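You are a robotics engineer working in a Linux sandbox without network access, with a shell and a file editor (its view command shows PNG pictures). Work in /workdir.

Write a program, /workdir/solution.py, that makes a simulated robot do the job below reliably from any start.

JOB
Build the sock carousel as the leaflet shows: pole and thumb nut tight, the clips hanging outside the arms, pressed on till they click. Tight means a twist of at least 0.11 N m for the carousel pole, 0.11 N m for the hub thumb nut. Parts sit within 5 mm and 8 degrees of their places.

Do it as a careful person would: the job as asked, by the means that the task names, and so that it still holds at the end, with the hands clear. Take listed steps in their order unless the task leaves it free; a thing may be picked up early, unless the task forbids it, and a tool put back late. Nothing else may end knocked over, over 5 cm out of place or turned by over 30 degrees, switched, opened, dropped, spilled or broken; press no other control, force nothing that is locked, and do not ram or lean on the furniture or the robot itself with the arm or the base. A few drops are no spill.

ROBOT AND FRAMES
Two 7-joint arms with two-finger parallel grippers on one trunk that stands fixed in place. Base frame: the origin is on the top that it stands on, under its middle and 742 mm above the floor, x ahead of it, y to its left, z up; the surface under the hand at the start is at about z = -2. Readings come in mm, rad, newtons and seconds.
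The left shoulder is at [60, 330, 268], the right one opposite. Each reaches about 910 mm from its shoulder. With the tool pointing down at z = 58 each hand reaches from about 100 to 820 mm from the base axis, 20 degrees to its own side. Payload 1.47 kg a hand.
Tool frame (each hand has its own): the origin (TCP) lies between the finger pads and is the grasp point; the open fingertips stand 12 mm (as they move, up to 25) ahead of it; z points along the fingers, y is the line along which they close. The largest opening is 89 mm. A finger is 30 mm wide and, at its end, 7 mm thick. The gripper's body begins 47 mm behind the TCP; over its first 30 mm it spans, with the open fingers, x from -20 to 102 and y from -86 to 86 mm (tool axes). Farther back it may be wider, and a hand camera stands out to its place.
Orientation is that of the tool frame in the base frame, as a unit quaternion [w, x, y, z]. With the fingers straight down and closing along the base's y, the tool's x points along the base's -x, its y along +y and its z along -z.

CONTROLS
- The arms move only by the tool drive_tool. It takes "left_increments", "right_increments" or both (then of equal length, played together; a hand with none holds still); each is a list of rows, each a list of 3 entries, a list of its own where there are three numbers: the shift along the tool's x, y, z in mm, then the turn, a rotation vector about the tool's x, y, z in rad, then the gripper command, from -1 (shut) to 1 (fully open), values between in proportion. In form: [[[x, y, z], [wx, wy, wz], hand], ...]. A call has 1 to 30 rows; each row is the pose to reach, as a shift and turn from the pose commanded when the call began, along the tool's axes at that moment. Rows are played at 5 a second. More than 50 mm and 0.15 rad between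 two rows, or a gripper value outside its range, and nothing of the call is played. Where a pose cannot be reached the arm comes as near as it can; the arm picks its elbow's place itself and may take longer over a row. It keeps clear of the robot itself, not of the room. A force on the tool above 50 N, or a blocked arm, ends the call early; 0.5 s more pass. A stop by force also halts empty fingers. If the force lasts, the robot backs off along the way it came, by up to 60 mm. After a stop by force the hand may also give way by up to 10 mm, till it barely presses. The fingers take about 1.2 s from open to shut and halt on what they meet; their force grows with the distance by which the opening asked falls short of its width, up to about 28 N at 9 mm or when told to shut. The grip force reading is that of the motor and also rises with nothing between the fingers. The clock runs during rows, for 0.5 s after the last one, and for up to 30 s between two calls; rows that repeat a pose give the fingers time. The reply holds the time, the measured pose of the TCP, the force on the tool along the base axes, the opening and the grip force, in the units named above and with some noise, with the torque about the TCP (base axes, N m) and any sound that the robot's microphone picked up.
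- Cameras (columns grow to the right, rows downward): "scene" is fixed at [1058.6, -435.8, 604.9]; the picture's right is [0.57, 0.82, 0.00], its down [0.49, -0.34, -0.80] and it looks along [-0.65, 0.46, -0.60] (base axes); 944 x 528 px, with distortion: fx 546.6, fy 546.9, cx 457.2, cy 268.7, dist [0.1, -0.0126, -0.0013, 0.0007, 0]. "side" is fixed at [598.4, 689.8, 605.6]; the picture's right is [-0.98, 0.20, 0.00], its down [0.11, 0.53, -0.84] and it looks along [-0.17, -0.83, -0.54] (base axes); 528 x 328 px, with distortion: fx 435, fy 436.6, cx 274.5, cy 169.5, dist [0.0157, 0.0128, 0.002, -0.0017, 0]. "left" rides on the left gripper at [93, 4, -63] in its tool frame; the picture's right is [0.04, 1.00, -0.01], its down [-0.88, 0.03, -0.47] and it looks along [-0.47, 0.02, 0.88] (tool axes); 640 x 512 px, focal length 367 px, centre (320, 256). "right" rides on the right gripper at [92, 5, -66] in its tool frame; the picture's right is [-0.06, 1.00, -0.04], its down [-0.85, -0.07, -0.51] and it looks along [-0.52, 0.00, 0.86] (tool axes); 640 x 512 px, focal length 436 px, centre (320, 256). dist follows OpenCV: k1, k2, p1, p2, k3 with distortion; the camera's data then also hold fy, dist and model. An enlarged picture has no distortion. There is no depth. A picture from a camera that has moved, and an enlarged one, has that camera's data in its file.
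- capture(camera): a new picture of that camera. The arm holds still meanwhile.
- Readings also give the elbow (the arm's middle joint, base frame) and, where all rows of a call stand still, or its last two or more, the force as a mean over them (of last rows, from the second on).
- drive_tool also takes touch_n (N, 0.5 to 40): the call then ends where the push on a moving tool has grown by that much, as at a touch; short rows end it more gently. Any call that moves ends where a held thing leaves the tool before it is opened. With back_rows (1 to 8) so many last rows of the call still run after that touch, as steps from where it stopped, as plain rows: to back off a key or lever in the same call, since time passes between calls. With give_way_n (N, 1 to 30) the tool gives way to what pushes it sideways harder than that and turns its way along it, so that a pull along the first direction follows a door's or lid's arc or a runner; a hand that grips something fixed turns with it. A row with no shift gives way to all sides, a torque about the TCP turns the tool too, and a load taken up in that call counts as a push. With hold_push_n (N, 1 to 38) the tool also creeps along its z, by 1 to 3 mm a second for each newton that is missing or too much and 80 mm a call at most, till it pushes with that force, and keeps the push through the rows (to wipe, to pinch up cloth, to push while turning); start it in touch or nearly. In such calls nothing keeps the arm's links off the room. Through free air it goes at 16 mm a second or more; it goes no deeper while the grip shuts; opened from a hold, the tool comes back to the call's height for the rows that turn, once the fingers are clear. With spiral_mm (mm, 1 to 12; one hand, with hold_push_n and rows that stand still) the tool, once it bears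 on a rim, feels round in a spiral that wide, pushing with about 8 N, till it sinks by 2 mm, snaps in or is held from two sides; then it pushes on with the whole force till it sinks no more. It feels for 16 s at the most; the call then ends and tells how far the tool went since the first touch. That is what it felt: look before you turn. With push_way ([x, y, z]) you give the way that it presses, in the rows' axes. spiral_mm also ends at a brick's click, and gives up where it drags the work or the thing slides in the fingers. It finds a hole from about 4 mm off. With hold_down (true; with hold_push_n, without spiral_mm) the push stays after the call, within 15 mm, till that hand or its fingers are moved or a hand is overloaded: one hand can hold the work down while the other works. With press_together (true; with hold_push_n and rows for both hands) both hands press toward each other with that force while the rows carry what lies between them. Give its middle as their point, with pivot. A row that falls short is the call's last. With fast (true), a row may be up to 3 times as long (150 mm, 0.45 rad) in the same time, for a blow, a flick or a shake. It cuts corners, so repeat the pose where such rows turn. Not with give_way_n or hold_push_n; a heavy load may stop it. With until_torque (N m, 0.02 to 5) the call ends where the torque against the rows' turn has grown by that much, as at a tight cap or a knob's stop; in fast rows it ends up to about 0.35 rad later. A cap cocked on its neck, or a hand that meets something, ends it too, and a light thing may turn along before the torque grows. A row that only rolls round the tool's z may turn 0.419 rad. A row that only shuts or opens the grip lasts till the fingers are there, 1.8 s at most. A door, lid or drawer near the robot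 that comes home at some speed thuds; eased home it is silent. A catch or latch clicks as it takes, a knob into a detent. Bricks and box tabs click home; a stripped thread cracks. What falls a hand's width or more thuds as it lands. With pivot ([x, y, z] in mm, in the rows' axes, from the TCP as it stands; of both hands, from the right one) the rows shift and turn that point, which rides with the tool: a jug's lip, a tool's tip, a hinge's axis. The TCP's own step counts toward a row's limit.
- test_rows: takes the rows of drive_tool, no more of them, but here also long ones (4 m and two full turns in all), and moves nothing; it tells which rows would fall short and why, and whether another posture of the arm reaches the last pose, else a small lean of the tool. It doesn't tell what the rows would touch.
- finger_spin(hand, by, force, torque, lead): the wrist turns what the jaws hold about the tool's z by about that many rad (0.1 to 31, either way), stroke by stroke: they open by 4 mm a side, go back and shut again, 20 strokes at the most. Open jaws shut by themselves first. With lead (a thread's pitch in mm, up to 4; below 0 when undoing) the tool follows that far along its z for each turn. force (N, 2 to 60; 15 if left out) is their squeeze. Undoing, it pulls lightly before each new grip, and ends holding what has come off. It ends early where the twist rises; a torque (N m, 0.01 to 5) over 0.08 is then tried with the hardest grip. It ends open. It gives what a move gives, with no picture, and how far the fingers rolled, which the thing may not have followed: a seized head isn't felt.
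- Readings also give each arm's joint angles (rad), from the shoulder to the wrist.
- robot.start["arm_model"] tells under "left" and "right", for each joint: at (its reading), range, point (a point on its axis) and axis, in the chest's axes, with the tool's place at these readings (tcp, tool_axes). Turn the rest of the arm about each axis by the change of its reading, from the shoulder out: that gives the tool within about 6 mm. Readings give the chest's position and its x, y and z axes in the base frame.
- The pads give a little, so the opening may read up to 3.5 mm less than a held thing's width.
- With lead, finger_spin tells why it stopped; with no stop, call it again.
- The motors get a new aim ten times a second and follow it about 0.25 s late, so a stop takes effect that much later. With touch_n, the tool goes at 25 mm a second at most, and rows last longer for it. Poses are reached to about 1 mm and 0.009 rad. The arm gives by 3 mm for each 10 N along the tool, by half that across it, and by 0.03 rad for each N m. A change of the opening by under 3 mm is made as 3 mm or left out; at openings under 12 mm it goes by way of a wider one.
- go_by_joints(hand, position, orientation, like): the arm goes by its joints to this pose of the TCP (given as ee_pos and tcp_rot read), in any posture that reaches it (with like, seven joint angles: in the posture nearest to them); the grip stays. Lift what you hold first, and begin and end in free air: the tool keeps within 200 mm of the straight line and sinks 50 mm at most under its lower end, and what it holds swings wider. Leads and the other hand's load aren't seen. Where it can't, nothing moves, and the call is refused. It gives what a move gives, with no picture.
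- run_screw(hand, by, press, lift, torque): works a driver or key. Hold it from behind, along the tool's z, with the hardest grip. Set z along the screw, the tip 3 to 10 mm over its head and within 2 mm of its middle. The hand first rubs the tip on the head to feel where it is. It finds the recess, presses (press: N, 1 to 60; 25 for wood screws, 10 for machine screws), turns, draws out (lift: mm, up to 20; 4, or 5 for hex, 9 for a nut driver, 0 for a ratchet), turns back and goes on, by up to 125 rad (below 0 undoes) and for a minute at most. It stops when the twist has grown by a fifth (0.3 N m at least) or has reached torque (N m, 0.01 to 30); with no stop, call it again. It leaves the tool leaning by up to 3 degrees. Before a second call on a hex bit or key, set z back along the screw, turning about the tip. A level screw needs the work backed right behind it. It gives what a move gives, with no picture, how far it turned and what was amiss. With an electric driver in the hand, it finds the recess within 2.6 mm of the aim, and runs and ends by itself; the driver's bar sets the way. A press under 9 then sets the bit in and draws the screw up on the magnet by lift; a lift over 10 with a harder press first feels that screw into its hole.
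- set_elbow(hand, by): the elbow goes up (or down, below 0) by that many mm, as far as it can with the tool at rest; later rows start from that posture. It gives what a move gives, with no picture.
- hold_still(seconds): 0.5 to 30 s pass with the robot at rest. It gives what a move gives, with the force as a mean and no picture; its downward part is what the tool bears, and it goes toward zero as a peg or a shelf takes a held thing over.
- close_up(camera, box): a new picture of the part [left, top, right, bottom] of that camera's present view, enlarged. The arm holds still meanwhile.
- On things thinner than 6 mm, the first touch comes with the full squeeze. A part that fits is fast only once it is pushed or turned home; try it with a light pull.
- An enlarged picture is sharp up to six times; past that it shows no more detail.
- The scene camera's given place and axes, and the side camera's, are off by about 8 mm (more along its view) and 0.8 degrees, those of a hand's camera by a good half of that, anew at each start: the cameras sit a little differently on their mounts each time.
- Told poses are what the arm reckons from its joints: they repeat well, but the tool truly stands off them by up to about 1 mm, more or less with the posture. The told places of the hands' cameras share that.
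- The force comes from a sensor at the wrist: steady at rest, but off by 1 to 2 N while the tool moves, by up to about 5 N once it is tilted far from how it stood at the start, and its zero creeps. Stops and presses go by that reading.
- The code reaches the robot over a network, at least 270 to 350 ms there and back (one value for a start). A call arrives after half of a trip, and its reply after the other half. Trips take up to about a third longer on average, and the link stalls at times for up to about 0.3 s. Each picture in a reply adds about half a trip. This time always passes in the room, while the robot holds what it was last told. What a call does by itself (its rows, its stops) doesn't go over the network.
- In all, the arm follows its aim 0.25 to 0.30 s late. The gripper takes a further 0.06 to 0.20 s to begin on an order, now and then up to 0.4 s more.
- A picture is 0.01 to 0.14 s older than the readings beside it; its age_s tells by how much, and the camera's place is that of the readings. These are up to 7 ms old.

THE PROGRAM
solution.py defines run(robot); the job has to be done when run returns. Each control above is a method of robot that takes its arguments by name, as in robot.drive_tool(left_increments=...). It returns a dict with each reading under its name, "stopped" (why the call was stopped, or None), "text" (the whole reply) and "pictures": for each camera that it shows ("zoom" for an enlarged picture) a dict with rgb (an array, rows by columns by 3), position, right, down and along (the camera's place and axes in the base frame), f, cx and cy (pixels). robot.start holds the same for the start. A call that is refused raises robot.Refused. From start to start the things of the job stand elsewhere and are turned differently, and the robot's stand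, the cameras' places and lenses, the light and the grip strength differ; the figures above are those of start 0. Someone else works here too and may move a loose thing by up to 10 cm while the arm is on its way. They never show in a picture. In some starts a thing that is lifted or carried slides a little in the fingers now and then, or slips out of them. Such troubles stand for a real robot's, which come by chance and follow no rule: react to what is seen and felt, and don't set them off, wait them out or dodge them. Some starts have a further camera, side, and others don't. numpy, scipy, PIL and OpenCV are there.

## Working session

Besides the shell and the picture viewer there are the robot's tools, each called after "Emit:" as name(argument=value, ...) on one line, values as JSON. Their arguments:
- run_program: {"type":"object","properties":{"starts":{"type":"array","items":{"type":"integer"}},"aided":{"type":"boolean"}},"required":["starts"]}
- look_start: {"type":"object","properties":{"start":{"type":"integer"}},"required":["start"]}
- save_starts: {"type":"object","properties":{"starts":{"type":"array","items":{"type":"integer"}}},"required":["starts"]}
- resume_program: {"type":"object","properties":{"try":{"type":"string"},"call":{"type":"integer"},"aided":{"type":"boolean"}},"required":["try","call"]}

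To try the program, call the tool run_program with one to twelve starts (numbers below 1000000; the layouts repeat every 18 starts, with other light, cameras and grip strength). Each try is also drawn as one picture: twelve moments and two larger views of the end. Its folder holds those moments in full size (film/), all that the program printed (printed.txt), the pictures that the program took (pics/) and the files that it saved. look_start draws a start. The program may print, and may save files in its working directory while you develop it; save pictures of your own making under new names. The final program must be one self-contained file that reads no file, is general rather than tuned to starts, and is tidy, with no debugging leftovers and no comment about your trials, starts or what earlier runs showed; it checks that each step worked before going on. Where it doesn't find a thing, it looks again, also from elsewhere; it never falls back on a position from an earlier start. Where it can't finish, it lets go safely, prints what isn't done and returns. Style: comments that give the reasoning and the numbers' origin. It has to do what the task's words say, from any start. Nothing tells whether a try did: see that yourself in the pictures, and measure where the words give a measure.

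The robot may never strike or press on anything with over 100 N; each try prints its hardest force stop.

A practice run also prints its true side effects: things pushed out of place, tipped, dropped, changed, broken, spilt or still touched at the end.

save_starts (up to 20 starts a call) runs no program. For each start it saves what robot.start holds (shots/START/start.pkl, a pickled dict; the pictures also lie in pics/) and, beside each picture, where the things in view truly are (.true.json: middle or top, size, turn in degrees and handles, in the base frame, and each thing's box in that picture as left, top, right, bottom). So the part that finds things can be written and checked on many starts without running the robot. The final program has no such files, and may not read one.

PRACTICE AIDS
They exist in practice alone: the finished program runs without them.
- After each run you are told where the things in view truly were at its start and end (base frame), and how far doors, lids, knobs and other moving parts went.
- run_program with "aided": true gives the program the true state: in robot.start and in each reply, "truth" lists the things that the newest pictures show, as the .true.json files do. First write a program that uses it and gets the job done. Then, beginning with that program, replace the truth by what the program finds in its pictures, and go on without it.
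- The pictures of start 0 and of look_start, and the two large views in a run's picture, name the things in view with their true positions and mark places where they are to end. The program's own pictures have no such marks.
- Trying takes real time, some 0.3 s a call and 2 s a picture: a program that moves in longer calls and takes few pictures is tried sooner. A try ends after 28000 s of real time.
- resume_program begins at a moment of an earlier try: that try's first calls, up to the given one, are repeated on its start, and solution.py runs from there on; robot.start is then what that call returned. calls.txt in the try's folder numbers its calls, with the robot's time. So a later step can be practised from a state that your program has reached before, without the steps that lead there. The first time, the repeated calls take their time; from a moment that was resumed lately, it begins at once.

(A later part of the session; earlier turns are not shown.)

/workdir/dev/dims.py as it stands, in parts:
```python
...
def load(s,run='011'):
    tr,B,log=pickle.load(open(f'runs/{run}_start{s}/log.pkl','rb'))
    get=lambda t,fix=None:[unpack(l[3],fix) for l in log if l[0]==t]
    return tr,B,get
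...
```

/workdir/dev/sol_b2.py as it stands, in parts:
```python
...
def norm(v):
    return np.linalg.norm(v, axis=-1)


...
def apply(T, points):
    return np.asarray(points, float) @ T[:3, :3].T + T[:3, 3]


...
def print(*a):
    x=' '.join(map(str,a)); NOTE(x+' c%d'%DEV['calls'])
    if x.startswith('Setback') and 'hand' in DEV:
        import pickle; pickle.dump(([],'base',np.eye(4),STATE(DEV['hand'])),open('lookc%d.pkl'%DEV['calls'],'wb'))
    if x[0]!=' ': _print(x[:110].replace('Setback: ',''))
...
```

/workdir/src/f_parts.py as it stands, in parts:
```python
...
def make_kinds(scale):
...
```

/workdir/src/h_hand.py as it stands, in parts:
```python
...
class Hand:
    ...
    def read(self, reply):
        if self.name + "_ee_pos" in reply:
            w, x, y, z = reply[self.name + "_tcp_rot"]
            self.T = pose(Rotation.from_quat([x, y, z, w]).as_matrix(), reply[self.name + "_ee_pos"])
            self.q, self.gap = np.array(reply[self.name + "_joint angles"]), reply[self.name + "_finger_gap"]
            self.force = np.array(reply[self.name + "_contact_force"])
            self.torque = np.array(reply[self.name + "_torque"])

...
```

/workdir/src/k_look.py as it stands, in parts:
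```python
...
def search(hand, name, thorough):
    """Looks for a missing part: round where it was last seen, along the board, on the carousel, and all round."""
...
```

```bash
cd /workdir && grep -v "^    \. " runs/031_start103/log.txt | awk '/#86 /,/#93 /' | cut -c1-200; grep -h steadied runs/031_start*/log.txt; cat dev/look.py; cat src/e_fit.py | sed -n 1,135p
```

```text
  held 0.58 [0.6 -0.2 0.0] 0.24 #86 c939 E[-0.3 -0.4  0.3] 0/0 yaw9
  try (0 0) H 0.88 of 6.77 [-1.7 1.1 5.1] at [-0.2 0.2]
  HEARD snap c950
  on clip H -1.12 [-7.7 -1.5 22.8] snap
  refit [0.1 0.0 0.2] [-0.0 0.0 0.0] (0.74 0.75 0.76)
  swing 0.79 -1.38 [0.0 -0.1 -0.2]
  swing 0.82 -1.33 [0.1 -0.0 -0.2]
  swing 0.89 -0.38 [-0.0 0.3 -0.4]
  swing 0.82 0.50 [0.0 -0.1 0.0]
  swing 0.92 0.25 [-0.0 0.2 -0.7]
  swing 0.74 2.15 [0.0 -0.4 0.2]
  seat clip fast 0.71 H -0.17 aside 0.20 angle 0.51 #87 c959 E[-0.5 -0.4 -0.3] 0/0 yaw9
== done clip t 1966 real 4410
inspect clip 3 0.73 moved 54.0 1.46 [723.1 -335.4 18.3] up 0.01 #88 c965 E[ 0.1 -0.4 -0.7] 89/90 yaw9
seize clip right cost 1.81 grasp [-11.0 0.0 21.2] [0.7 0.0 -0.7] [0.7 0.0 0.7] w 13.5 tool z [0.0 0.7 -0.7]
  still there 0.88 73 [-0.1 0.0 0.3]
  shut [-0.1 -0.0 -0.6] gap 13.6 [0.5 -0.3 -1.9]
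  hold clip 1 0 0.30 14 [-0.2 -0.0 -0.2] 0.01 SLID 0.83 11 [-0.4 0.2 2.0] 9.02
  held 0.83 [-0.4 0.2 2.0] 9.02 #89 c973 E[-0.6 -0.3 -4.4] 80/90 yaw9
put clip 0.94 tool z [-0.4 0.4 -0.8] q [0.1 0.1 0.0 1.9 0.5 1.5 -2.3]
  REFUSED go_by_joints it found no way there; nothing moved
  refit [-0.0 -0.0 -0.0] [0.0 -0.0 -0.6] (0.12 0.25)
  hold clip 1 0 0.66 17 [0.2 0.2 0.2] 0.02 slid 0.67 8 [-0.5 0.0 -2.8] 14.8
  held 0.65 [0.2 0.3 0.2] 0.04 #90 c979 E[-0.8  3.   0.2] 1/4 yaw9
  refit [-0.0 -0.0 0.0] [-0.1 0.0 0.7] (0.08 0.68)
  hold clip 2 1 0.05 85 [0.0 0.0 0.0] 0.09 slid 0.13 52 [-2.9 0.0 -4.4] 12.2
  held 0.04 [0.0 0.1 0.0] 0.14 #91 c982 E[  8.4  -8.4 -17. ] 1/52 yaw10
  try (0 0) H -0.26 of 6.77 [2.0 -2.0 2.8] at [-3.6 0.5]
  on clip H -3.96 [-4.8 3.5 36.6] 
  HEARD thud c1000
  pressed clip H -8.16 [-4.6 3.0 30.5] 
Setback: the fingers missed the clip. c1018
  refit [-1.6 -1.2 -0.4] [-0.4 0.7 -1.4] (0.39 0.57 0.59)
  swing 0.83 -1.79 [0.0 -1.3 0.3]
  swing 0.75 -1.77 [-0.0 -1.0 -0.6]
  swing 0.78 -1.67 [-0.0 -1.9 1.0]
  swing 0.81 -1.58 [-0.1 -2.8 0.6]
  swing 0.72 0.11 [-0.0 -0.3 -0.5]
  swing 0.81 0.31 [-0.1 -2.8 -0.5]
  seat clip set 0.13 H 2.89 aside 0.85 angle 0.45 #92 c1024 E[ 41.7 101.4   2.5] 0/0 yaw8
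Setback: the clip is not on its seat. c1024
  refit [-0.4 -0.1 0.3] [0.0 -0.2 -0.0] (0.70 0.69 0.76)
  swing 0.83 -1.73 [0.1 0.4 -0.2]
  swing 0.82 -1.90 [0.1 0.1 -0.0]
  swing 0.79 -1.52 [0.1 0.1 -0.1]
  swing 0.81 -1.64 [0.0 -0.3 -0.0]
  swing 0.80 -0.14 [0.0 -0.2 -0.1]
  swing 0.81 0.48 [0.0 0.1 0.0]
found clip 0.68 [182.2 -71.6 0.3] 0.01
inspect clip 3 0.73 moved 0.48 0.02 [681.9 -307.0 33.3] up 0.99 #93 c1084 E[-0.1 -0.  -0.7] 6/6 yaw8
  steadied False [246.3 -48.9 45.3]
  steadied True [246.0 -51.8 45.1]
  steadied True [290.6 -51.5 44.9]
  steadied True [217.7 -51.8 45.2]
  steadied True [329.1 -51.8 45.3]
  steadied True [176.1 -51.4 45.8]
  steadied True [140.0 -53.2 45.7]
  steadied True [120.7 -50.5 45.6]
  steadied True [309.8 -51.1 45.4]
  steadied True [120.7 -51.4 45.4]
  steadied True [220.1 -51.6 45.0]
from lib import *
def rundir(d): return f'/tmp/mock{d[1:]}/' if d[0]=='m' else sorted(glob.glob(f'/workdir/runs/*{d}' if '_' in d else f'/workdir/runs/*_start{d}'))[-1]+'/'
def SC0():
    import lib; m=lib.make_kinds; lib.make_kinds=lambda s:None; d=Scene().__dict__; lib.make_kinds=m; return d
def look(d,n,hands=False):
    P,name,T,st=pickle.load(open(rundir(d)+f'look{n}.pkl','rb'))
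    V=[unpack(dict(p,rgb=cv2.imdecode(p['jpg'],1))) for p in P]; sc=Scene.__new__(Scene); sc.__dict__.update(SC0()); H=[]
    if hands:
        class R: start=start_of(int(rundir(d)[:-1].split('start')[-1].split('mock')[-1])%18)
        H=[Hand(R,k,sc) for k in ('right','left')]; H[0].other,H[1].other=H[::-1]
    RESTORE(st,sc,H); sc.fence.append(box((-2000, -650), (-600, 250), (-200, 330)).placed(sc.board)); k=sc.kinds[name]; part=min(sc.having(name),key=lambda p:norm(p.middle-apply(T,k.shape.middle))-1e4*(p.state=='held'))
    return (V,part,T,sc,*H)
if __name__=='__main__':
    ims=[]; a=[x for x in sys.argv[1:] if x[0]!='-']
    for x in a:
        d,n=x.split(':'); V,p,T,sc=look(d,n)
        ims+=[label(v.rgb.copy() if '-raw' in sys.argv else draw(v,p.kind.shape,T,others=sc.solids([p])),x) for v in V]
    tile(ims,min(3,len(ims)),w=None if len(ims)<3 else 480)
# --------------------------------------------------------------------------
# Matching the edges of a shape to the edges in pictures.
# --------------------------------------------------------------------------

FIXED = 1e-4    # the sigma of a parameter that a fit is to leave alone


class Shape:
    """Solids with sample points every pitch mm along their edges. colour tells, from 0 to 1,
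    how well pixel colours suit the thing."""

    def __init__(self, solids, pitch, colour=None):
        self.solids, self.colour = solids, colour
        self.bulk = [s for s in solids if not s.hole]
        rows = [row for k, s in enumerate(solids) for row in self.edge_samples(k, s, pitch)]
        self.core, self.along, self.face_a, self.face_b, self.radius, self.flank, self.owner = (
            np.array(column) for column in zip(*rows))
        self.rim = np.array([solids[k].hole for k in self.owner])
        low, high = np.min([s.low for s in self.bulk], 0), np.max([s.high for s in self.bulk], 0)
        self.middle, self.size = (low + high) / 2, norm(high - low)

    @staticmethod
    def edge_samples(owner, s, pitch):
        """Rows: the centre of the rounding, the edge's direction, the normals of its two faces,
        the rounding's radius, which flank of a cylinder it is (0 for a true edge), and its solid."""
        def spread(length, least, thinning=6):
            # Long straight edges are thinned out, or they would drown the ends, which alone fix the place along them.
            n = max(least, int(round(min(length / pitch, 7 + length / pitch / thinning))))
            return (np.arange(n) + 0.5) / n * 2 - 1

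        core, inward, rows = s.half - s.fillet, -1 if s.hole else 1, []
        if s.round:
            for angle, end in itertools.product(np.pi * spread(2 * np.pi * s.half[0], 16, 1), (-1, 1)):
                out = heading(angle)
                rows.append((out * core[0] + EZ * end * core[2], np.cross(EZ, out), EZ * end, out * inward, s.fillet, 0))
            for t, flank in itertools.product(spread(2 * core[2], 3), () if s.hole else (-1, 1)):
                rows.append((EZ * t * core[2], EZ, EX, EY, s.half[0], flank))
        else:
            E = np.eye(3)
            for i, j, k in ((0, 2, 1), (1, 2, 0)) if s.hole else ((0, 2, 1), (1, 2, 0), (2, 0, 1)):
                for t, a, b in itertools.product(spread(2 * core[i], 4), (-1, 1), (-1, 1)):
                    rows.append(((E[i] * t * 0.95 + E[j] * a + E[k] * b) * core, E[i], E[j] * a, E[k] * b * inward,
                                 s.fillet, 0))
        R = s.T[:3, :3]
        return [(apply(s.T, c), R @ t, R @ a, R @ b, r, flank, owner) for c, t, a, b, r, flank in rows]

    def contour(self, eye):
        """Where each sample shows as an edge from the eye, the way out of the solid there,
        whether it faces the eye, and whether it is a silhouette and not a crease."""
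        sight = unit(eye - self.core)
        a, b = (self.face_a * sight).sum(1) > 0, (self.face_b * sight).sum(1) > 0
        side, corner = unit(np.cross(self.along, sight)), (self.face_a + self.face_b) * np.sqrt(0.5)
        side *= np.where(self.flank != 0, self.flank, np.sign((side * corner).sum(1)))[:, None]
        silhouette = (a != b) | (self.flank != 0)
        facing = np.where(self.rim, (self.face_a * sight).sum(1) > 0.15, a | b | silhouette)
        return self.core + self.radius[:, None] * np.where(silhouette[:, None], side, corner), side, facing, silhouette

    def visible(self, view, T, others=()):
        """Indices of the samples that show in the view, and which of them border on the background."""
        eye = np.linalg.solve(T[:3, :3], view.eye - T[:3, 3])
        points, side, facing, silhouette = self.contour(eye)
        index = np.flatnonzero(facing)
        for k, s in enumerate(self.solids):
            if not s.hole:
                index = index[~s.hides(points[index], eye, -0.1 - 0.3 * s.fillet) | (self.owner[index] == k)]
        if len(index):
            index = index[view.shows(apply(T, points[index]), others, 3)]
        beside = points[index] + 0.8 * side[index]
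        behind = beside + unit(beside - eye) * self.size
        return index, silhouette[index] & ~self.rim[index] & ~hidden(behind, eye, self.bulk)


class Edges:
    """The picture's edges that lie within reach (mm) of a shape's edges, with the shape at T."""

    def __init__(self, view, shape, T, reach, visible):
        self.index, self.outer = visible
        points, side, _, _ = shape.contour(np.linalg.solve(T[:3, :3], view.eye - T[:3, 3]))
        self.points = points[self.index]
        self.pixels = view.project(apply(T, self.points))
        along = unit(view.project(apply(T, self.points + 0.1 * shape.along[self.index])) - self.pixels)
        outward = view.project(apply(T, self.points + 0.1 * side[self.index])) - self.pixels
        self.normal = along[:, ::-1] * (1, -1)
        self.normal *= np.where((self.normal * outward).sum(1) < 0, -1, 1)[:, None]
        self.scale = view.px_per_mm(apply(T, self.points.mean(0)))
        self.reach = max(reach * self.scale, 1.2)
        level = int(max(0, np.ceil(np.log2(self.reach / 7))))
        count = int(self.reach * 1.5 / 2 ** level) + 4
        across = np.arange(-count, count + 1) * 2.0 ** level
        line = self.pixels[:, None] + across[:, None] * self.normal[:, None]
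        left, mid, right = (view.sample(line + t * 2 ** level * along[:, None], level) for t in (-1.5, 0, 1.5))
        colour = (left + mid + right) / 3
        # Contrast is taken relative to the brightness, so that edges in shadow count too.
        light = colour[:, 1:-1].mean(-1) + 60
        step = norm(colour[:, 2:] - colour[:, :-2]) / light
        slant = norm(right - left)[:, 1:-1] / (1.5 * light)
        before, peak, after = step[:, :-2], step[:, 1:-1], step[:, 2:]
        worth = np.sqrt(np.maximum(peak - 1.2 * slant[:, 1:-1] - 0.012, 0)) * ((peak >= before) & (peak > after))
        sharp = worth.copy()
        if shape.colour is not None:
            suits = shape.colour(colour[self.outer])
            worth[self.outer] *= (0.15 + suits[:, :-4]) * (1.4 - suits[:, 4:])
        at = across[2:-2] + 2 ** level * 0.5 * (before - after) / np.minimum(before - 2 * peak + after, -1e-6)
        worth *= np.exp(-np.minimum((at / self.reach) ** 2, 20))
        best = np.arange(len(worth)), worth.argmax(1)
        self.found = worth[best] > 1e-3
        self.offset = np.where(self.found, at[best], 0)
        self.strength = np.minimum(sharp[best] / 0.25, 1) * self.found

    def weights(self):
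        return self.strength * np.where(self.outer, 1.0, 0.5) / (1 + (self.offset / (0.45 * self.reach)) ** 2) ** 2


def align(terms, sigma, reaches, slack=None):
    """Finds the parameters x, about zero within sigma, that lay the shapes' edges on the pictures'.
    A term is (view, shape, place, others): place(x) is the shape's pose as that view sees it, and the
    others may hide it. Each of the reaches (mm) is one round, from coarse to fine. slack maps views to
    how far (mm) their cameras may stand off their told places; those cameras are moved to where they fit."""
    slack = slack or {}
    n, loose = len(sigma), list(slack)
    sigma = np.concatenate([sigma, np.repeat([slack[view] for view in loose], 3)])
    x, steps, visible = np.zeros(len(sigma)), np.diag(sigma[:n] * 1e-3), {}
    for count, reach in enumerate(reaches):
        H, g = np.diag(sigma ** -2.0), -x / sigma ** 2
        for k, (view, shape, place, others) in enumerate(terms):
            T = place(x[:n])
            if count % 3 == 0:
                visible[k] = shape.visible(view, T, others)
            if len(visible[k][0]) < 4:
                continue
            edges = Edges(view, shape, T, reach, visible[k])
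            moved, used = [place(x[:n] + step) for step in steps], list(range(n))
            if view in slack:
                moved += [shift(*-axis * slack[view] * 1e-3) @ T for axis in np.eye(3)]
                used += [n + 3 * loose.index(view) + i for i in range(3)]
```

```bash
cd /workdir && sed -n 135,200p src/e_fit.py; ./py dev/look.py 87:97 87:98 87:99
```

```text
                used += [n + 3 * loose.index(view) + i for i in range(3)]
            moved = np.array(moved)
            pixels = view.project(edges.points @ moved[:, :3, :3].transpose(0, 2, 1) + moved[:, None, :3, 3])
            J = ((pixels - edges.pixels) * edges.normal).sum(-1) / (sigma[used, None] * 1e-3)
            weighted = J * edges.weights() / edges.reach ** 2
            H[np.ix_(used, used)] += weighted @ J.T
            g[used] += weighted @ edges.offset
        change = np.linalg.solve(H, g)
        x += change
        for view, move in zip(loose, change[n:].reshape(-1, 3)):
            view.T = shift(*move) @ view.T
    return x[:n]


def about(T, pivot):
    """The function that moves the pose T by six parameters, turning it round its point pivot."""
    there, back = T @ shift(*pivot), shift(*-np.asarray(pivot, float))
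    return lambda x: nudged(there, x) @ back


def narrowing(first, last):
    rounds = max(2, int(np.ceil(np.log(first / last) / np.log(1.45))) + 1)
    return [first, *np.geomspace(first, last, rounds)]


def fit(views, shape, T, first=3.0, last=0.4, sigma=(10, 10, 10, 0.3, 0.3, 0.3), others=(), slack=None):
    """The pose near T, up to about first mm off, at which the shape fits the views."""
    place = about(T, shape.middle)
    return place(align([(view, shape, place, others) for view in views], sigma, narrowing(first, last), slack))


def edge_counts(views, shape, T, within, others):
    """How many of the shape's visible edge samples the pictures bear out, and of how many."""
    met, total = 0.0, 8.0
    for view in views:
        visible = shape.visible(view, T, others)
        if len(visible[0]) >= 4:
            edges = Edges(view, shape, T, within, visible)
            weight = np.where(edges.outer | shape.rim[edges.index], 1.0, 0.4)
            met += (weight * edges.strength * (np.abs(edges.offset) < edges.reach)).sum()
            total += weight.sum()
    return met, total


def support(views, shape, T, within=0.5, others=()):
    return np.divide(*edge_counts(views, shape, T, within, others))


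def overlap(shape, T, solids):
    """How deep the shape at T would reach into the solids."""
    points = apply(T, shape.core)
    return -min([s.distance(points).min() for s in solids] + [0])


def best_fit(views, shape, guesses, first, last, others=(), sigma=(10, 10, 10, 0.3, 0.3, 0.3), mated=False):
    """Fits the shape from each of the guesses: the support and the pose of the fit that explains
    most. The share alone would favour a pose that shows few edges, like a hub upside down.
    Unless it is mated with them, a pose that reaches into the others counts half."""
    fits = [fit(views, shape, T, first, last, sigma, others) for T in guesses]
    met, total = np.array([edge_counts(views, shape, T, last, others) for T in fits]).T
    met *= [0.5 if not mated and overlap(shape, T, others) > 3 else 1 for T in fits]
    best = np.argmax(met / total * met ** 0.5)
    return met[best] / total[best], fits[best]
```

View /workdir/dev/m1.png

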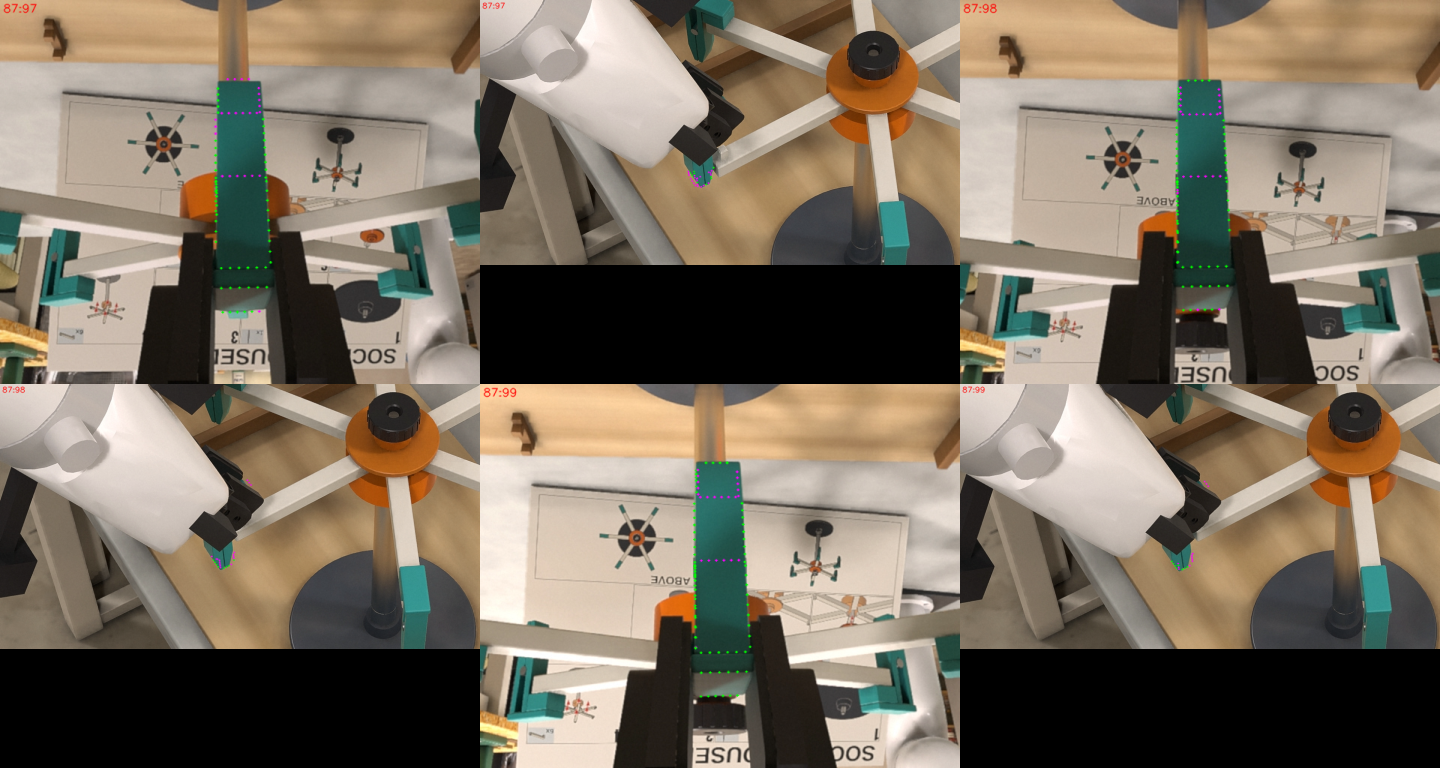

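```bash
cd /workdir && cat > dev/t_slid.py <<'EOF'
import re
from look import *
rows=[]
for d in sorted(glob.glob('/workdir/runs/031_start*')):
    L=open(d+'/log.txt').read().split('\n')
    for a,b in zip(L,L[1:]):
        if a.startswith('  hold') and b.startswith('  held'):
            m=re.search(r'#(\d+) c\d+ E\[(.*?)\] (\d+)/(\d+)',b)
            if not m: continue
            n=int(m[1]); E=np.array(m[2].split(),float)
            P,name,T,st=pickle.load(open(d+f'/look{n}.pkl','rb'))
            h=[h for h in st['hands'].values() if h['load'] is not None][0]
            if name not in globals().setdefault('MID',{}): MID.update({k:v.shape.middle for k,v in make_kinds(1.0).items()})
            mid=MID[name]*st['sc']['scale']
            true=apply(T,mid)-E; e0=apply(h['T']@h['hold'],mid)-true
            rows.append((d[-12:],n,name,norm(e0),norm(E),a,m[3],m[4],true))
            if 'SLID' in a or norm(e0)>2.2 or abs(int(m[3])-int(m[4]))>3: print(d.split('start')[1],n,'%.1f -> %.1f'%(norm(e0),norm(E)),m[3]+'/'+m[4],a[7:])
pickle.dump(rows,open('/tmp/holds.pkl','wb')); print(len(rows))
EOF
timeout 500 ./py dev/t_slid.py
```

```text
100 38 1.3 -> 0.9 0/0 arm 2 1 0.67 40 [-0.3 0.3 -0.5] 0.21 SLID 0.76 29 [-0.4 0.7 -0.5] 0.18
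100 74 0.9 -> 0.9 2/1 nut 2 1 0.66 35 [-0.8 -0.1 -0.2] 0.37 SLID 0.74 28 [-1.3 -0.1 -0.1] 1.58
100 87 2.4 -> 2.7 0/2 clip 2 1 0.46 109 [0.1 0.5 -0.2] 0.27 slid 0.53 97 [-1.0 0.6 1.2] 1.53
100 89 2.3 -> 2.3 0/1 clip 2 1 0.49 104 [0.0 0.1 0.1] 0.21 slid 0.52 98 [-1.1 0.2 2.1] 1.65
100 98 2.7 -> 1.3 1/2 clip 2 1 0.38 85 [0.2 0.2 0.2] 0.48 SLID 0.51 68 [-1.6 0.2 3.1] 0.52
100 108 1.9 -> 0.3 1/1 clip 2 1 0.46 102 [-0.6 -0.2 -0.2] 0.39 SLID 0.62 70 [-1.9 -0.1 1.1] 1.43
103 52 2.3 -> 0.7 4/2 arm 1 0 0.46 23 [-0.3 -0.1 -0.1] 0.02 SLID 0.73 11 [-0.4 -0.0 0.5] 1.61
103 75 1.1 -> 0.7 1/1 clip 2 1 0.59 87 [-0.1 0.2 0.5] 0.26 SLID 0.67 70 [-0.2 0.2 0.9] 0.30
103 85 1.9 -> 0.9 1/0 clip 2 1 0.56 72 [0.2 -0.7 0.3] 0.42 SLID 0.64 59 [0.3 -0.8 0.8] 0.79
103 89 1.2 -> 4.5 80/90 clip 1 0 0.30 14 [-0.2 -0.0 -0.2] 0.01 SLID 0.83 11 [-0.4 0.2 2.0] 9.02
103 90 2.7 -> 3.1 1/4 clip 1 0 0.66 17 [0.2 0.2 0.2] 0.02 slid 0.67 8 [-0.5 0.0 -2.8] 14.8
103 91 20.8 -> 20.7 1/52 clip 2 1 0.05 85 [0.0 0.0 0.0] 0.09 slid 0.13 52 [-2.9 0.0 -4.4] 12.2
104 48 2.0 -> 1.1 2/2 arm 3 1 0.68 55 [0.1 -0.1 -0.3] 1.63 SLID 0.82 30 [-0.1 -0.1 -0.9] 2.41
104 63 1.3 -> 0.9 0/0 arm 3 1 0.52 57 [0.1 -0.2 0.2] 0.11 SLID 0.61 45 [0.4 -0.3 0.7] 0.36
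87 5 3.5 -> 3.3 0/4 pole 2 1 0.19 53 [-0.0 0.0 0.1] 0.20 slid 0.40 38 [1.0 -0.1 2.9] 1.77
87 6 3.9 -> 4.0 0/4 pole 2 1 0.20 54 [0.0 -0.2 0.2] 0.17 slid 0.39 26 [5.1 -0.1 -10.8] 8.34
87 7 4.0 -> 1.6 8/4 pole 2 1 0.20 54 [0.0 -0.0 0.2] 0.10 SLID 0.42 26 [-2.1 -0.2 -11.7] 8.17
87 8 0.8 -> 1.0 0/4 pole 2 1 0.40 31 [0.0 -0.0 -0.0] 0.06 slid 0.51 30 [-1.0 -0.3 7.1] 3.03
87 9 1.8 -> 3.1 3/4 pole 2 1 0.36 33 [-0.0 0.2 0.1] 0.08 SLID 0.50 30 [-0.8 -0.0 7.3] 2.76
87 10 4.0 -> 1.1 1/2 pole 2 1 0.49 30 [-0.1 -0.2 -0.1] 0.07 SLID 0.64 21 [1.9 -0.2 -0.6] 1.14
87 41 3.2 -> 0.3 2/2 arm 2 1 0.41 66 [-0.1 -0.2 -0.4] 0.94 SLID 0.58 46 [0.6 -0.2 4.7] 1.85
87 73 1.6 -> 1.2 1/0 clip 2 1 0.50 81 [0.4 -0.1 0.3] 0.34 SLID 0.59 66 [0.8 -0.3 0.6] 0.89
87 77 0.9 -> 0.5 1/0 clip 2 1 0.61 55 [0.5 -0.4 0.4] 0.67 SLID 0.68 44 [0.5 -0.4 0.6] 1.36
87 78 3.7 -> 3.6 1/1 clip 2 1 0.47 70 [0.3 0.2 0.2] 0.76 slid 0.53 61 [-0.9 0.3 3.4] 0.99
87 98 0.6 -> 2.1 1/0 clip 2 1 0.56 45 [-0.2 0.4 0.0] 0.32 SLID 0.64 37 [-1.8 0.5 1.9] 0.34
87 103 2.2 -> 2.2 0/0 clip 2 1 0.68 38 [-0.1 -0.0 -0.0] 0.12 slid 0.67 38 [0.6 -0.1 -0.9] 0.20
87 104 2.3 -> 2.4 0/1 clip 2 1 0.75 31 [-0.1 0.1 0.0] 0.27 slid 0.68 38 [0.5 0.0 -0.5] 0.28
88 43 0.5 -> 0.7 0/0 arm 3 1 0.70 47 [0.1 0.2 -0.2] 0.16 SLID 0.80 32 [0.0 0.2 -0.5] 0.30
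88 53 0.6 -> 1.0 0/0 arm 3 1 0.68 55 [0.3 -0.0 0.2] 0.10 SLID 0.75 43 [0.4 -0.0 0.6] 0.13
88 66 1.1 -> 1.2 1/0 cover 3 1 0.71 83 [-0.5 -0.3 0.2] 0.29 SLID 0.80 57 [-0.5 -0.4 0.5] 0.96
88 89 0.9 -> 0.9 1/1 clip 3 1 0.45 141 [-0.3 -0.4 0.1] 0.35 SLID 0.53 123 [-0.8 -0.4 0.8] 0.72
89 18 0.9 -> 0.6 1/1 arm 2 1 0.50 56 [-0.5 0.4 0.2] 0.39 SLID 0.68 36 [-0.8 0.2 0.4] 0.57
89 24 1.7 -> 0.9 1/0 arm 2 1 0.66 48 [-0.2 0.8 0.3] 0.51 SLID 0.73 38 [-0.1 0.8 0.7] 0.51
89 37 1.4 -> 0.8 1/0 arm 2 1 0.67 32 [-0.5 -0.1 0.0] 0.20 SLID 0.79 19 [-1.3 -0.2 0.9] 0.52
89 42 1.6 -> 0.9 0/1 arm 2 1 0.37 87 [-0.4 0.3 0.1] 0.10 SLID 0.64 50 [-1.8 0.4 1.3] 0.34
89 55 1.9 -> 0.4 0/0 cover 2 1 0.58 85 [0.5 -0.4 0.9] 0.59 SLID 0.82 36 [-0.0 -0.3 1.7] 0.17
89 60 1.2 -> 1.3 2/0 nut 1 0 0.40 39 [0.4 0.2 0.4] 0.01 SLID 0.73 17 [-0.9 -0.0 2.2] 1.12
89 61 1.4 -> 0.4 2/3 nut 2 1 0.48 66 [0.0 0.1 -0.7] 0.31 SLID 0.70 38 [0.9 0.1 -1.3] 2.28
89 78 1.0 -> 1.5 2/0 clip 2 1 0.61 63 [-0.4 -0.2 0.4] 0.59 SLID 0.69 50 [-1.8 -0.0 1.9] 1.49
89 94 1.4 -> 2.6 1/1 clip 2 1 0.38 137 [0.4 0.0 -0.4] 1.18 SLID 0.57 92 [1.7 0.0 -1.9] 1.12
89 95 2.9 -> 2.9 0/1 clip 2 1 0.60 89 [-0.0 0.1 -0.1] 0.54 slid 0.61 85 [0.1 0.1 -0.4] 0.46
91 48 0.8 -> 0.2 0/0 arm 2 1 0.72 36 [0.7 0.5 -0.0] 0.11 SLID 0.82 22 [0.8 0.5 0.2] 0.05
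91 64 0.2 -> 0.7 1/1 arm 2 1 0.51 62 [-0.2 0.4 0.2] 0.23 SLID 0.65 43 [-0.6 0.0 1.1] 0.94
91 70 2.5 -> 1.0 1/1 cover 2 1 0.49 104 [-0.2 -0.3 -0.1] 0.69 SLID 0.82 35 [-1.6 0.2 -0.5] 0.59
91 71 1.7 -> 0.8 2/1 cover 2 1 0.72 58 [-0.0 -0.1 0.7] 0.18 SLID 0.86 27 [0.1 -0.2 1.1] 1.17
91 89 1.4 -> 1.0 1/1 clip 2 1 0.36 128 [-0.3 0.2 0.3] 0.86 SLID 0.63 75 [-1.2 0.3 1.6] 1.32
91 93 2.4 -> 1.8 5/6 clip 1 0 0.46 58 [0.4 0.6 0.4] 0.01 slid 0.66 36 [-1.1 0.6 3.0] 1.76
91 94 1.5 -> 0.3 1/1 clip 2 1 0.53 83 [0.6 -0.3 0.2] 0.23 SLID 0.63 65 [0.8 -0.3 0.9] 0.48
91 99 6.0 -> 0.3 1/0 clip 2 1 0.39 110 [0.0 0.1 0.1] 0.23 SLID 0.67 60 [0.1 0.1 6.1] 0.87
91 110 3.7 -> 3.5 0/1 clip 2 0 0.47 118 [0.2 -0.3 0.2] 0.03 slid 0.64 80 [0.6 -0.3 3.8] 1.28
91 111 3.2 -> 3.0 0/1 clip 2 0 0.46 117 [0.2 0.1 0.2] 0.03 slid 0.66 75 [0.3 0.1 3.0] 1.20
92 45 1.1 -> 0.8 0/1 arm 2 1 0.73 31 [-0.2 -0.0 -0.7] 0.33 SLID 0.82 21 [-0.4 -0.1 -0.8] 0.25
92 50 3.7 -> 1.0 0/0 arm 2 1 0.35 78 [0.1 -0.1 -0.5] 0.68 SLID 0.70 36 [1.4 0.4 5.5] 3.00
92 78 1.0 -> 1.1 1/1 clip 2 1 0.59 72 [0.3 0.5 0.2] 0.55 SLID 0.69 55 [-0.3 0.6 1.1] 0.82
93 29 1.0 -> 1.1 0/1 arm 2 1 0.70 27 [0.1 -0.0 -0.1] 0.18 SLID 0.78 19 [0.4 -0.1 0.7] 0.50
93 46 0.7 -> 0.7 1/1 arm 2 1 0.64 34 [0.0 -0.1 -0.1] 0.29 SLID 0.71 27 [-0.7 -0.1 -1.0] 0.89
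93 51 4.5 -> 5.1 113/91 arm 1 0 0.11 37 [0.1 -0.0 0.1] 0.00 SLID 0.50 30 [6.7 -0.3 -5.1] 10.6
93 52 5.9 -> 5.8 122/137 arm 1 0 0.42 36 [0.2 -0.0 0.2] 0.04 slid 0.51 31 [1.1 -0.0 0.3] 2.38
93 54 5.6 -> 5.5 139/118 arm 1 0 0.37 40 [-0.2 0.3 -0.1] 0.07 slid 0.60 24 [1.9 0.4 -2.8] 3.60
93 55 5.5 -> 5.5 97/83 arm 1 0 0.38 38 [-0.1 -0.3 -0.1] 0.01 slid 0.60 24 [2.7 -0.3 -3.9] 3.21
93 89 0.9 -> 1.3 2/0 clip 2 1 0.63 55 [-0.3 0.1 0.3] 0.51 SLID 0.71 42 [-1.2 0.2 1.3] 1.69
95 49 1.7 -> 1.2 0/0 arm 3 1 0.62 56 [0.4 -0.3 -0.6] 0.45 SLID 0.70 45 [0.3 -0.2 -1.6] 0.26
95 50 1.3 -> 1.0 0/0 arm 3 1 0.60 50 [-0.1 0.1 0.5] 0.12 SLID 0.73 34 [0.1 0.0 1.0] 0.27
95 73 2.7 -> 0.8 111/90 arm 1 0 0.03 23 [0.0 0.0 0.0] 0.01 SLID 0.64 8 [2.1 -0.0 2.5] 1.51
95 74 1.5 -> 1.5 113/106 arm 1 0 0.37 31 [-0.1 0.1 -0.1] 0.03 slid 0.57 19 [-0.7 -0.0 -2.1] 2.89
95 77 1.2 -> 1.9 134/115 arm 1 0 0.19 39 [-0.1 -0.0 -0.1] 0.04 SLID 0.52 22 [-1.4 -0.0 -0.1] 1.78
95 78 1.5 -> 1.4 98/85 arm 1 0 0.38 29 [0.1 0.2 0.1] 0.02 slid 0.61 18 [0.5 0.2 -1.3] 4.37
95 114 4.3 -> 4.3 4/5 clip 1 0 0.48 59 [0.2 -0.4 0.2] 0.12 slid 0.65 38 [0.3 -0.3 -2.6] 2.91
95 115 3.8 -> 1.8 1/1 clip 3 1 0.40 138 [0.3 0.5 -0.1] 0.45 SLID 0.58 89 [0.5 0.6 -3.0] 0.94
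98 39 3.4 -> 3.1 0/4 arm 3 1 0.22 135 [0.1 0.6 0.1] 0.48 slid 0.36 111 [1.3 0.5 -1.2] 1.83
98 40 3.0 -> 1.0 3/4 arm 3 1 0.22 123 [0.1 -0.1 -0.0] 0.22 SLID 0.49 77 [1.4 0.2 0.4] 2.84
98 47 1.1 -> 1.6 0/1 arm 3 1 0.61 54 [0.0 0.1 0.2] 0.32 SLID 0.76 32 [-1.7 0.0 0.5] 0.29
98 60 1.3 -> 0.5 2/2 arm 3 1 0.62 59 [-0.6 -0.1 -0.1] 1.50 SLID 0.73 42 [-0.9 -0.1 -0.0] 1.69
98 86 2.4 -> 2.2 7/4 clip 1 0 0.19 88 [0.1 0.2 0.1] 0.01 slid 0.32 69 [6.0 0.2 -3.8] 9.98
98 87 1.5 -> 0.7 2/3 clip 3 1 0.32 170 [0.3 0.8 0.1] 0.53 SLID 0.45 140 [1.0 0.9 0.6] 0.89
98 97 1.2 -> 1.1 3/0 clip 3 1 0.36 194 [-0.1 0.1 0.5] 0.48 SLID 0.45 169 [0.7 0.4 1.1] 3.56
98 107 3.0 -> 0.9 1/0 clip 3 1 0.50 121 [0.5 0.2 0.1] 0.23 SLID 0.72 65 [0.8 0.2 3.5] 0.53
98 112 1.1 -> 1.2 1/2 clip 3 1 0.49 126 [-0.2 0.1 0.3] 0.60 SLID 0.59 100 [-0.7 0.1 2.0] 0.87
631
```

```bash
cd /workdir && cat runs/031_start*/log.txt runs/028_start*/log.txt | grep -v "^    \. \|HEARD" | grep -B1 "on clip" | grep try | sort -k5 -n | awk '{print}' | cut -c1-90 | awk 'NR<=45 || NR%6==0'; grep -h "^  held" runs/031_start*/log.txt runs/028_start*/log.txt | awk '$2<0.33' | cut -c1-100
```

```text
  try (2 -1) H -0.91 of 6.93 [-0.1 -0.1 0.0] at [2.3 -0.8]
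  try (0 0) H -0.70 of 6.80 [-1.2 -0.7 3.3] at [0.7 -0.1]
  try (0 0) H -0.68 of 6.62 [0.3 0.2 4.7] at [-0.4 -0.8]
  try (0 0) H -0.59 of 6.68 [0.1 0.5 2.6] at [-0.0 -0.3]
  try (0 0) H -0.49 of 6.57 [-0.1 0.6 4.8] at [-0.1 -0.8]
  try (0 0) H -0.47 of 6.48 [-0.2 -0.1 2.3] at [-0.4 0.2]
  try (0 0) H -0.47 of 6.78 [0.0 -0.2 1.8] at [0.1 -0.2]
  try (0 0) H -0.39 of 6.48 [-0.1 0.0 2.5] at [-0.2 -0.4]
  try (0 0) H -0.36 of 6.75 [-0.1 -0.1 1.9] at [0.0 0.0]
  try (0 0) H -0.27 of 6.93 [0.2 0.1 0.3] at [-0.1 -0.1]
  try (0 0) H -0.26 of 6.77 [2.0 -2.0 2.8] at [-3.6 0.5]
  try (0 0) H -0.24 of 6.52 [0.4 -0.1 1.4] at [0.1 -0.4]
  try (0 0) H -0.19 of 6.64 [-1.8 -0.2 3.2] at [0.0 -0.2]
  try (-1 -1) H -0.18 of 6.62 [0.1 0.2 3.1] at [-0.6 -1.2]
  try (0 0) H -0.18 of 6.48 [0.3 -0.3 2.3] at [0.6 -0.4]
  try (0 0) H -0.16 of 6.55 [-0.9 0.0 2.2] at [0.2 -0.2]
  try (0 0) H -0.15 of 6.57 [0.2 -0.2 1.6] at [0.2 -0.2]
  try (0 0) H -0.15 of 6.78 [0.3 -0.2 2.4] at [-0.5 -0.0]
  try (0 0) H -0.15 of 6.82 [0.1 0.3 1.2] at [0.3 -0.1]
  try (0 0) H -0.12 of 6.62 [-1.6 0.3 3.3] at [-0.4 -0.2]
  try (0 0) H -0.12 of 6.96 [-0.9 -0.2 3.9] at [-0.5 0.3]
  try (0 0) H -0.11 of 6.82 [-0.3 0.0 2.8] at [-0.2 -0.3]
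  try (0 0) H -0.10 of 6.64 [-1.2 -0.5 3.0] at [0.4 -0.1]
  try (0 0) H -0.09 of 6.77 [-0.5 0.2 2.6] at [-0.0 -0.3]
  try (0 0) H -0.08 of 6.76 [0.2 -0.3 2.5] at [0.0 -0.4]
  try (0 0) H -0.07 of 6.55 [0.1 -0.3 2.4] at [0.1 -0.3]
  try (0 0) H -0.06 of 6.56 [0.6 -0.6 2.5] at [-0.1 0.4]
  try (0 0) H -0.05 of 6.94 [0.0 0.0 2.1] at [-0.1 -0.3]
  try (0 0) H -0.02 of 6.66 [0.2 0.0 2.2] at [-0.2 0.0]
  try (0 0) H -0.02 of 6.77 [-0.2 0.1 4.9] at [0.3 -0.4]
  try (0 0) H -0.01 of 6.64 [0.6 -0.6 1.9] at [0.1 0.1]
  try (0 0) H -0.01 of 6.66 [-0.4 0.2 2.2] at [0.1 -0.2]
  try (0 0) H 0.01 of 6.96 [0.0 0.2 1.3] at [0.4 0.6]
  try (0 0) H 0.02 of 6.56 [-0.1 0.0 2.6] at [-0.2 -0.3]
  try (0 0) H 0.03 of 6.82 [0.0 -0.5 1.6] at [0.1 0.3]
  try (0 0) H 0.07 of 6.62 [0.4 0.1 2.5] at [-0.2 -0.6]
  try (0 0) H 0.07 of 6.78 [-0.2 0.4 3.9] at [-0.3 -0.3]
  try (0 0) H 0.07 of 6.80 [-0.4 0.0 4.1] at [0.5 -0.5]
  try (0 0) H 0.08 of 6.52 [-0.1 0.3 0.8] at [0.1 -0.4]
  try (0 0) H 0.08 of 6.64 [0.1 -0.2 2.5] at [0.2 -0.4]
  try (0 0) H 0.08 of 6.68 [-2.2 -0.5 3.1] at [-0.0 0.2]
  try (0 0) H 0.08 of 6.94 [0.6 0.0 3.9] at [-0.2 -0.2]
  try (0 0) H 0.10 of 6.77 [-0.3 -0.4 1.6] at [-0.2 0.1]
  try (0 0) H 0.10 of 6.93 [0.1 0.1 3.4] at [-0.1 -0.5]
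  try (0 0) H 0.11 of 6.55 [0.1 0.1 5.2] at [-0.1 -1.0]
  try (0 0) H 0.11 of 6.93 [-0.1 -0.2 2.6] at [0.2 -0.1]
  try (0 0) H 0.14 of 6.94 [-0.3 -0.2 0.1] at [-0.4 -0.3]
  try (0 0) H 0.18 of 6.52 [-0.1 -0.1 3.1] at [0.8 -0.3]
  try (0 0) H 0.21 of 6.96 [0.6 -0.2 2.2] at [0.0 -0.2]
  try (0 0) H 0.25 of 6.66 [-0.2 -0.2 4.8] at [0.8 0.1]
  try (0 0) H 0.31 of 6.75 [1.2 -0.1 2.4] at [-0.2 -0.4]
  try (0 0) H 0.35 of 6.71 [0.5 -0.3 2.8] at [0.1 0.6]
  try (0 0) H 0.37 of 6.64 [-0.4 -0.1 2.2] at [-0.5 0.3]
  try (0 0) H 0.40 of 6.68 [0.0 0.0 2.5] at [0.2 -0.5]
  try (0 0) H 0.42 of 6.76 [-1.5 0.3 4.2] at [0.5 0.5]
  try (0 0) H 0.44 of 6.82 [0.7 0.2 1.6] at [0.2 0.1]
  try (0 0) H 0.47 of 6.82 [-0.7 0.1 4.2] at [-0.1 0.4]
  try (0 0) H 0.50 of 6.71 [-0.1 0.0 0.4] at [0.1 -0.4]
  try (0 0) H 0.71 of 6.66 [-0.4 0.0 5.4] at [0.1 0.1]
  try (1 0) H 0.94 of 6.71 [-0.1 -0.1 6.3] at [0.4 -0.2]
  try (0 0) H 1.53 of 6.82 [-1.3 -0.1 4.7] at [-0.3 -0.6]
  held 0.32 [0.1 -0.1 0.1] 0.02 #18 c241 E[-0.2  0.8  1. ] 0/0
  held 0.04 [0.0 0.1 0.0] 0.14 #91 c982 E[  8.4  -8.4 -17. ] 1/52 yaw10
  held 0.17 [-0.0 0.0 0.2] 0.21 #5 c90 E[ 0.7 -2.5  2. ] 0/4
  held 0.26 [0.0 -0.4 0.3] 0.23 #6 c93 E[ 0.8 -3.2  2.3] 0/4
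  held 0.24 [0.2 0.8 0.2] 0.73 #39 c431 E[1.1 0.4 2.9] 0/4 yaw-120
  held 0.19 [0.1 0.2 0.1] 0.01 #86 c926 E[-1.2  1.7  0.7] 7/4 yaw-120
```

```bash
cd /workdir && for d in runs/031_start* runs/028_start*; do python3 - "$d" <<'EOF'
import sys
d=sys.argv[1]; S=[float(l.split()[2]) for l in open(d+'/log.txt') if l.startswith('  swing')]
R=[S[i:i+6] for i in range(0,len(S),6)]
if R: print(d[5:], 'first',' '.join('%5.1f'%x for x in R[0]),' last',' '.join('%5.1f'%x for x in R[-1]))
EOF
done; ls runs/031_start87; grep -n "on clip" runs/031_start100/log.txt runs/031_start95/log.txt; grep -n "== done nut\|HEARD snap" runs/031_start100/log.txt runs/031_start95/log.txt| head -20
```

```text
031_start100 first   1.1  -1.2   0.4  -1.2   0.3  -0.3  last   1.0   0.3  -2.6   0.0   0.6   0.1
031_start103 first  -0.9  -1.7  -0.2   1.4   0.0   2.5  last   1.8   0.0  -1.0  -1.3   0.1  -0.6
031_start104 first  -0.1  -0.1  -0.1  -1.7   1.1   0.8  last  -1.6   0.8   1.3  -1.8   1.2  -1.5
031_start87 first   0.3  -1.5   1.0  -0.1  -0.1  -2.2  last  -0.1   4.5  -1.4  -1.2  -0.2  -1.9
031_start88 first  -1.2   0.1  -2.4  -0.8   1.1   0.1  last  -0.2  -1.3  -2.5   0.8  -0.8  -0.4
031_start89 first  -2.1   1.0   0.2  -2.2   0.3  -0.0  last  -0.9  -0.9   0.1  -1.6  -0.1   0.6
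031_start91 first   0.1  -0.1  -2.4   1.5  -0.8   3.0  last   0.6   0.0  -1.6   0.6   0.3   2.2
031_start92 first   0.3   0.5   0.1  -1.5  -2.2  -0.3  last   0.4  -0.1   0.2  -1.4  -1.1  -0.1
031_start93 first   1.2  -0.2   0.3   2.7  -0.4  -1.4  last   1.5   1.1  -0.3   2.0  -0.0  -1.1
031_start95 first  -1.6  -0.2  -2.7  -4.3   1.3   0.5  last   1.4  -0.1  -1.4  -3.9   1.8  -1.4
031_start98 first  -1.3   0.2   0.6   0.9  -1.0   0.0  last   0.1   0.5   0.2  -0.3   0.5   0.3
031_start99 first   0.8  -2.8  -0.2  -0.1   2.0  -0.7  last   0.1  -2.7   0.1   1.6   1.3  -0.2
028_start72 first  -0.1  -0.3   0.8   2.0  -1.5  -1.5  last  -0.1  -0.4  -0.1  -0.0  -1.7   0.1
028_start76 first   0.1  -1.4   0.5  -0.1  -1.1   1.6  last   1.9   0.0  -0.2   0.2  -0.6   0.9
028_start77 first   0.6  -1.4  -0.1  -0.2  -2.0   0.2  last   2.2   0.5   2.0   0.2   1.0  -2.9
028_start78 first  -0.1   0.1   0.1   1.7  -0.7  -1.2  last   0.2  -0.1   0.1  -0.2   0.3   0.1
028_start79 first  -1.0  -0.4  -0.0  -0.0   1.5   3.3  last  -0.1  -0.1  -0.0   1.1   1.2   3.5
028_start80 first   0.7   0.5  -0.0  -1.1  -0.0  -1.9  last  -1.9   0.1  -0.2  -1.4   0.5  -1.4
028_start81 first  -0.4  -0.6   1.0   1.4   0.1  -0.2  last  -0.1  -0.3  -1.2   2.0   0.9   2.3
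028_start82 first   0.6  -1.7  -0.3   0.7  -0.7  -1.0  last   0.4  -0.1  -0.4   0.1  -0.6   1.0
028_start83 first   1.7  -1.1   1.2   0.3  -2.0  -0.6  last   2.4   1.3   2.2   0.1  -0.4   0.5
028_start84 first  -1.6  -2.6   0.2   1.5   0.5  -0.3  last  -1.8  -1.9  -1.0   0.5  -1.2  -0.0
028_start85 first  -2.1  -2.6   1.4   0.5  -0.2   0.3  last  -1.9  -2.7   0.2  -1.2   1.2   0.2
028_start86 first   0.3   2.4   0.2  -0.5  -0.3  -0.9  last   0.0   1.5   0.1   0.1   0.1  -0.1
calls.txt
film
film.png
log.txt
look1.pkl
look10.pkl
look100.pkl
look101.pkl
look102.pkl
look103.pkl
look104.pkl
look105.pkl
look106.pkl
look107.pkl
look108.pkl
look109.pkl
look11.pkl
look110.pkl
look111.pkl
look112.pkl
look113.pkl
look114.pkl
look115.pkl
look12.pkl
look13.pkl
look14.pkl
look15.pkl
look16.pkl
look17.pkl
look18.pkl
look19.pkl
look2.pkl
look20.pkl
look21.pkl
look22.pkl
look23.pkl
look24.pkl
look25.pkl
look26.pkl
look27.pkl
look28.pkl
look29.pkl
look3.pkl
look30.pkl
look31.pkl
look32.pkl
look33.pkl
look34.pkl
look35.pkl
look36.pkl
look37.pkl
look38.pkl
look39.pkl
look4.pkl
look40.pkl
look41.pkl
look42.pkl
look43.pkl
look44.pkl
look45.pkl
look46.pkl
look47.pkl
look48.pkl
look49.pkl
look5.pkl
look50.pkl
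look51.pkl
look52.pkl
look53.pkl
look54.pkl
look55.pkl
look56.pkl
look57.pkl
look58.pkl
look59.pkl
look6.pkl
look60.pkl
look61.pkl
look62.pkl
look63.pkl
look64.pkl
look65.pkl
look66.pkl
look67.pkl
look68.pkl
look69.pkl
look7.pkl
look70.pkl
look71.pkl
look72.pkl
look73.pkl
look74.pkl
look75.pkl
look76.pkl
look77.pkl
look78.pkl
look79.pkl
look8.pkl
look80.pkl
look81.pkl
look82.pkl
look83.pkl
look84.pkl
look85.pkl
look86.pkl
look87.pkl
look88.pkl
look89.pkl
look9.pkl
look90.pkl
look91.pkl
look92.pkl
look93.pkl
look94.pkl
look95.pkl
look96.pkl
look97.pkl
look98.pkl
look99.pkl
lookc1245.pkl
lookc1251.pkl
pics
printed.txt
solution.py
runs/031_start100/log.txt:566:  on clip H -5.55 [2.9 -3.1 36.0] 
runs/031_start100/log.txt:633:  on clip H -5.56 [-0.5 4.4 36.1] 
runs/031_start100/log.txt:682:  on clip H -1.23 [-4.9 0.9 21.0] snap
runs/031_start100/log.txt:767:  on clip H -4.10 [0.4 -0.1 15.6] snap
runs/031_start100/log.txt:802:  on clip H -2.99 [-0.7 -3.3 15.7] snap
runs/031_start95/log.txt:659:  on clip H -5.91 [-5.1 1.7 23.9] snap
runs/031_start95/log.txt:695:  on clip H -1.85 [0.3 1.1 18.3] snap
runs/031_start95/log.txt:737:  on clip H -4.35 [3.9 -2.5 35.7] 
runs/031_start95/log.txt:790:  on clip H -4.14 [-4.5 -3.3 29.2] snap
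runs/031_start95/log.txt:829:  on clip H -4.76 [-2.7 3.4 29.5] snap
runs/031_start95/log.txt:867:  on clip H -6.57 [1.1 -3.2 24.5] snap
runs/031_start100/log.txt:534:== done nut t 1775 real 3911
runs/031_start100/log.txt:577:  HEARD snap c962
runs/031_start100/log.txt:644:  HEARD snap c1043
runs/031_start100/log.txt:680:  HEARD snap c1084
runs/031_start100/log.txt:729:  HEARD snap c1198
runs/031_start100/log.txt:765:  HEARD snap c1240
runs/031_start100/log.txt:800:  HEARD snap c1282
runs/031_start95/log.txt:631:== done nut t 1929 real 4389
runs/031_start95/log.txt:657:  HEARD snap c1020
runs/031_start95/log.txt:693:  HEARD snap c1062
runs/031_start95/log.txt:750:  HEARD snap c1132
runs/031_start95/log.txt:788:  HEARD snap c1177
runs/031_start95/log.txt:827:  HEARD snap c1225
runs/031_start95/log.txt:865:  HEARD snap c1271
```

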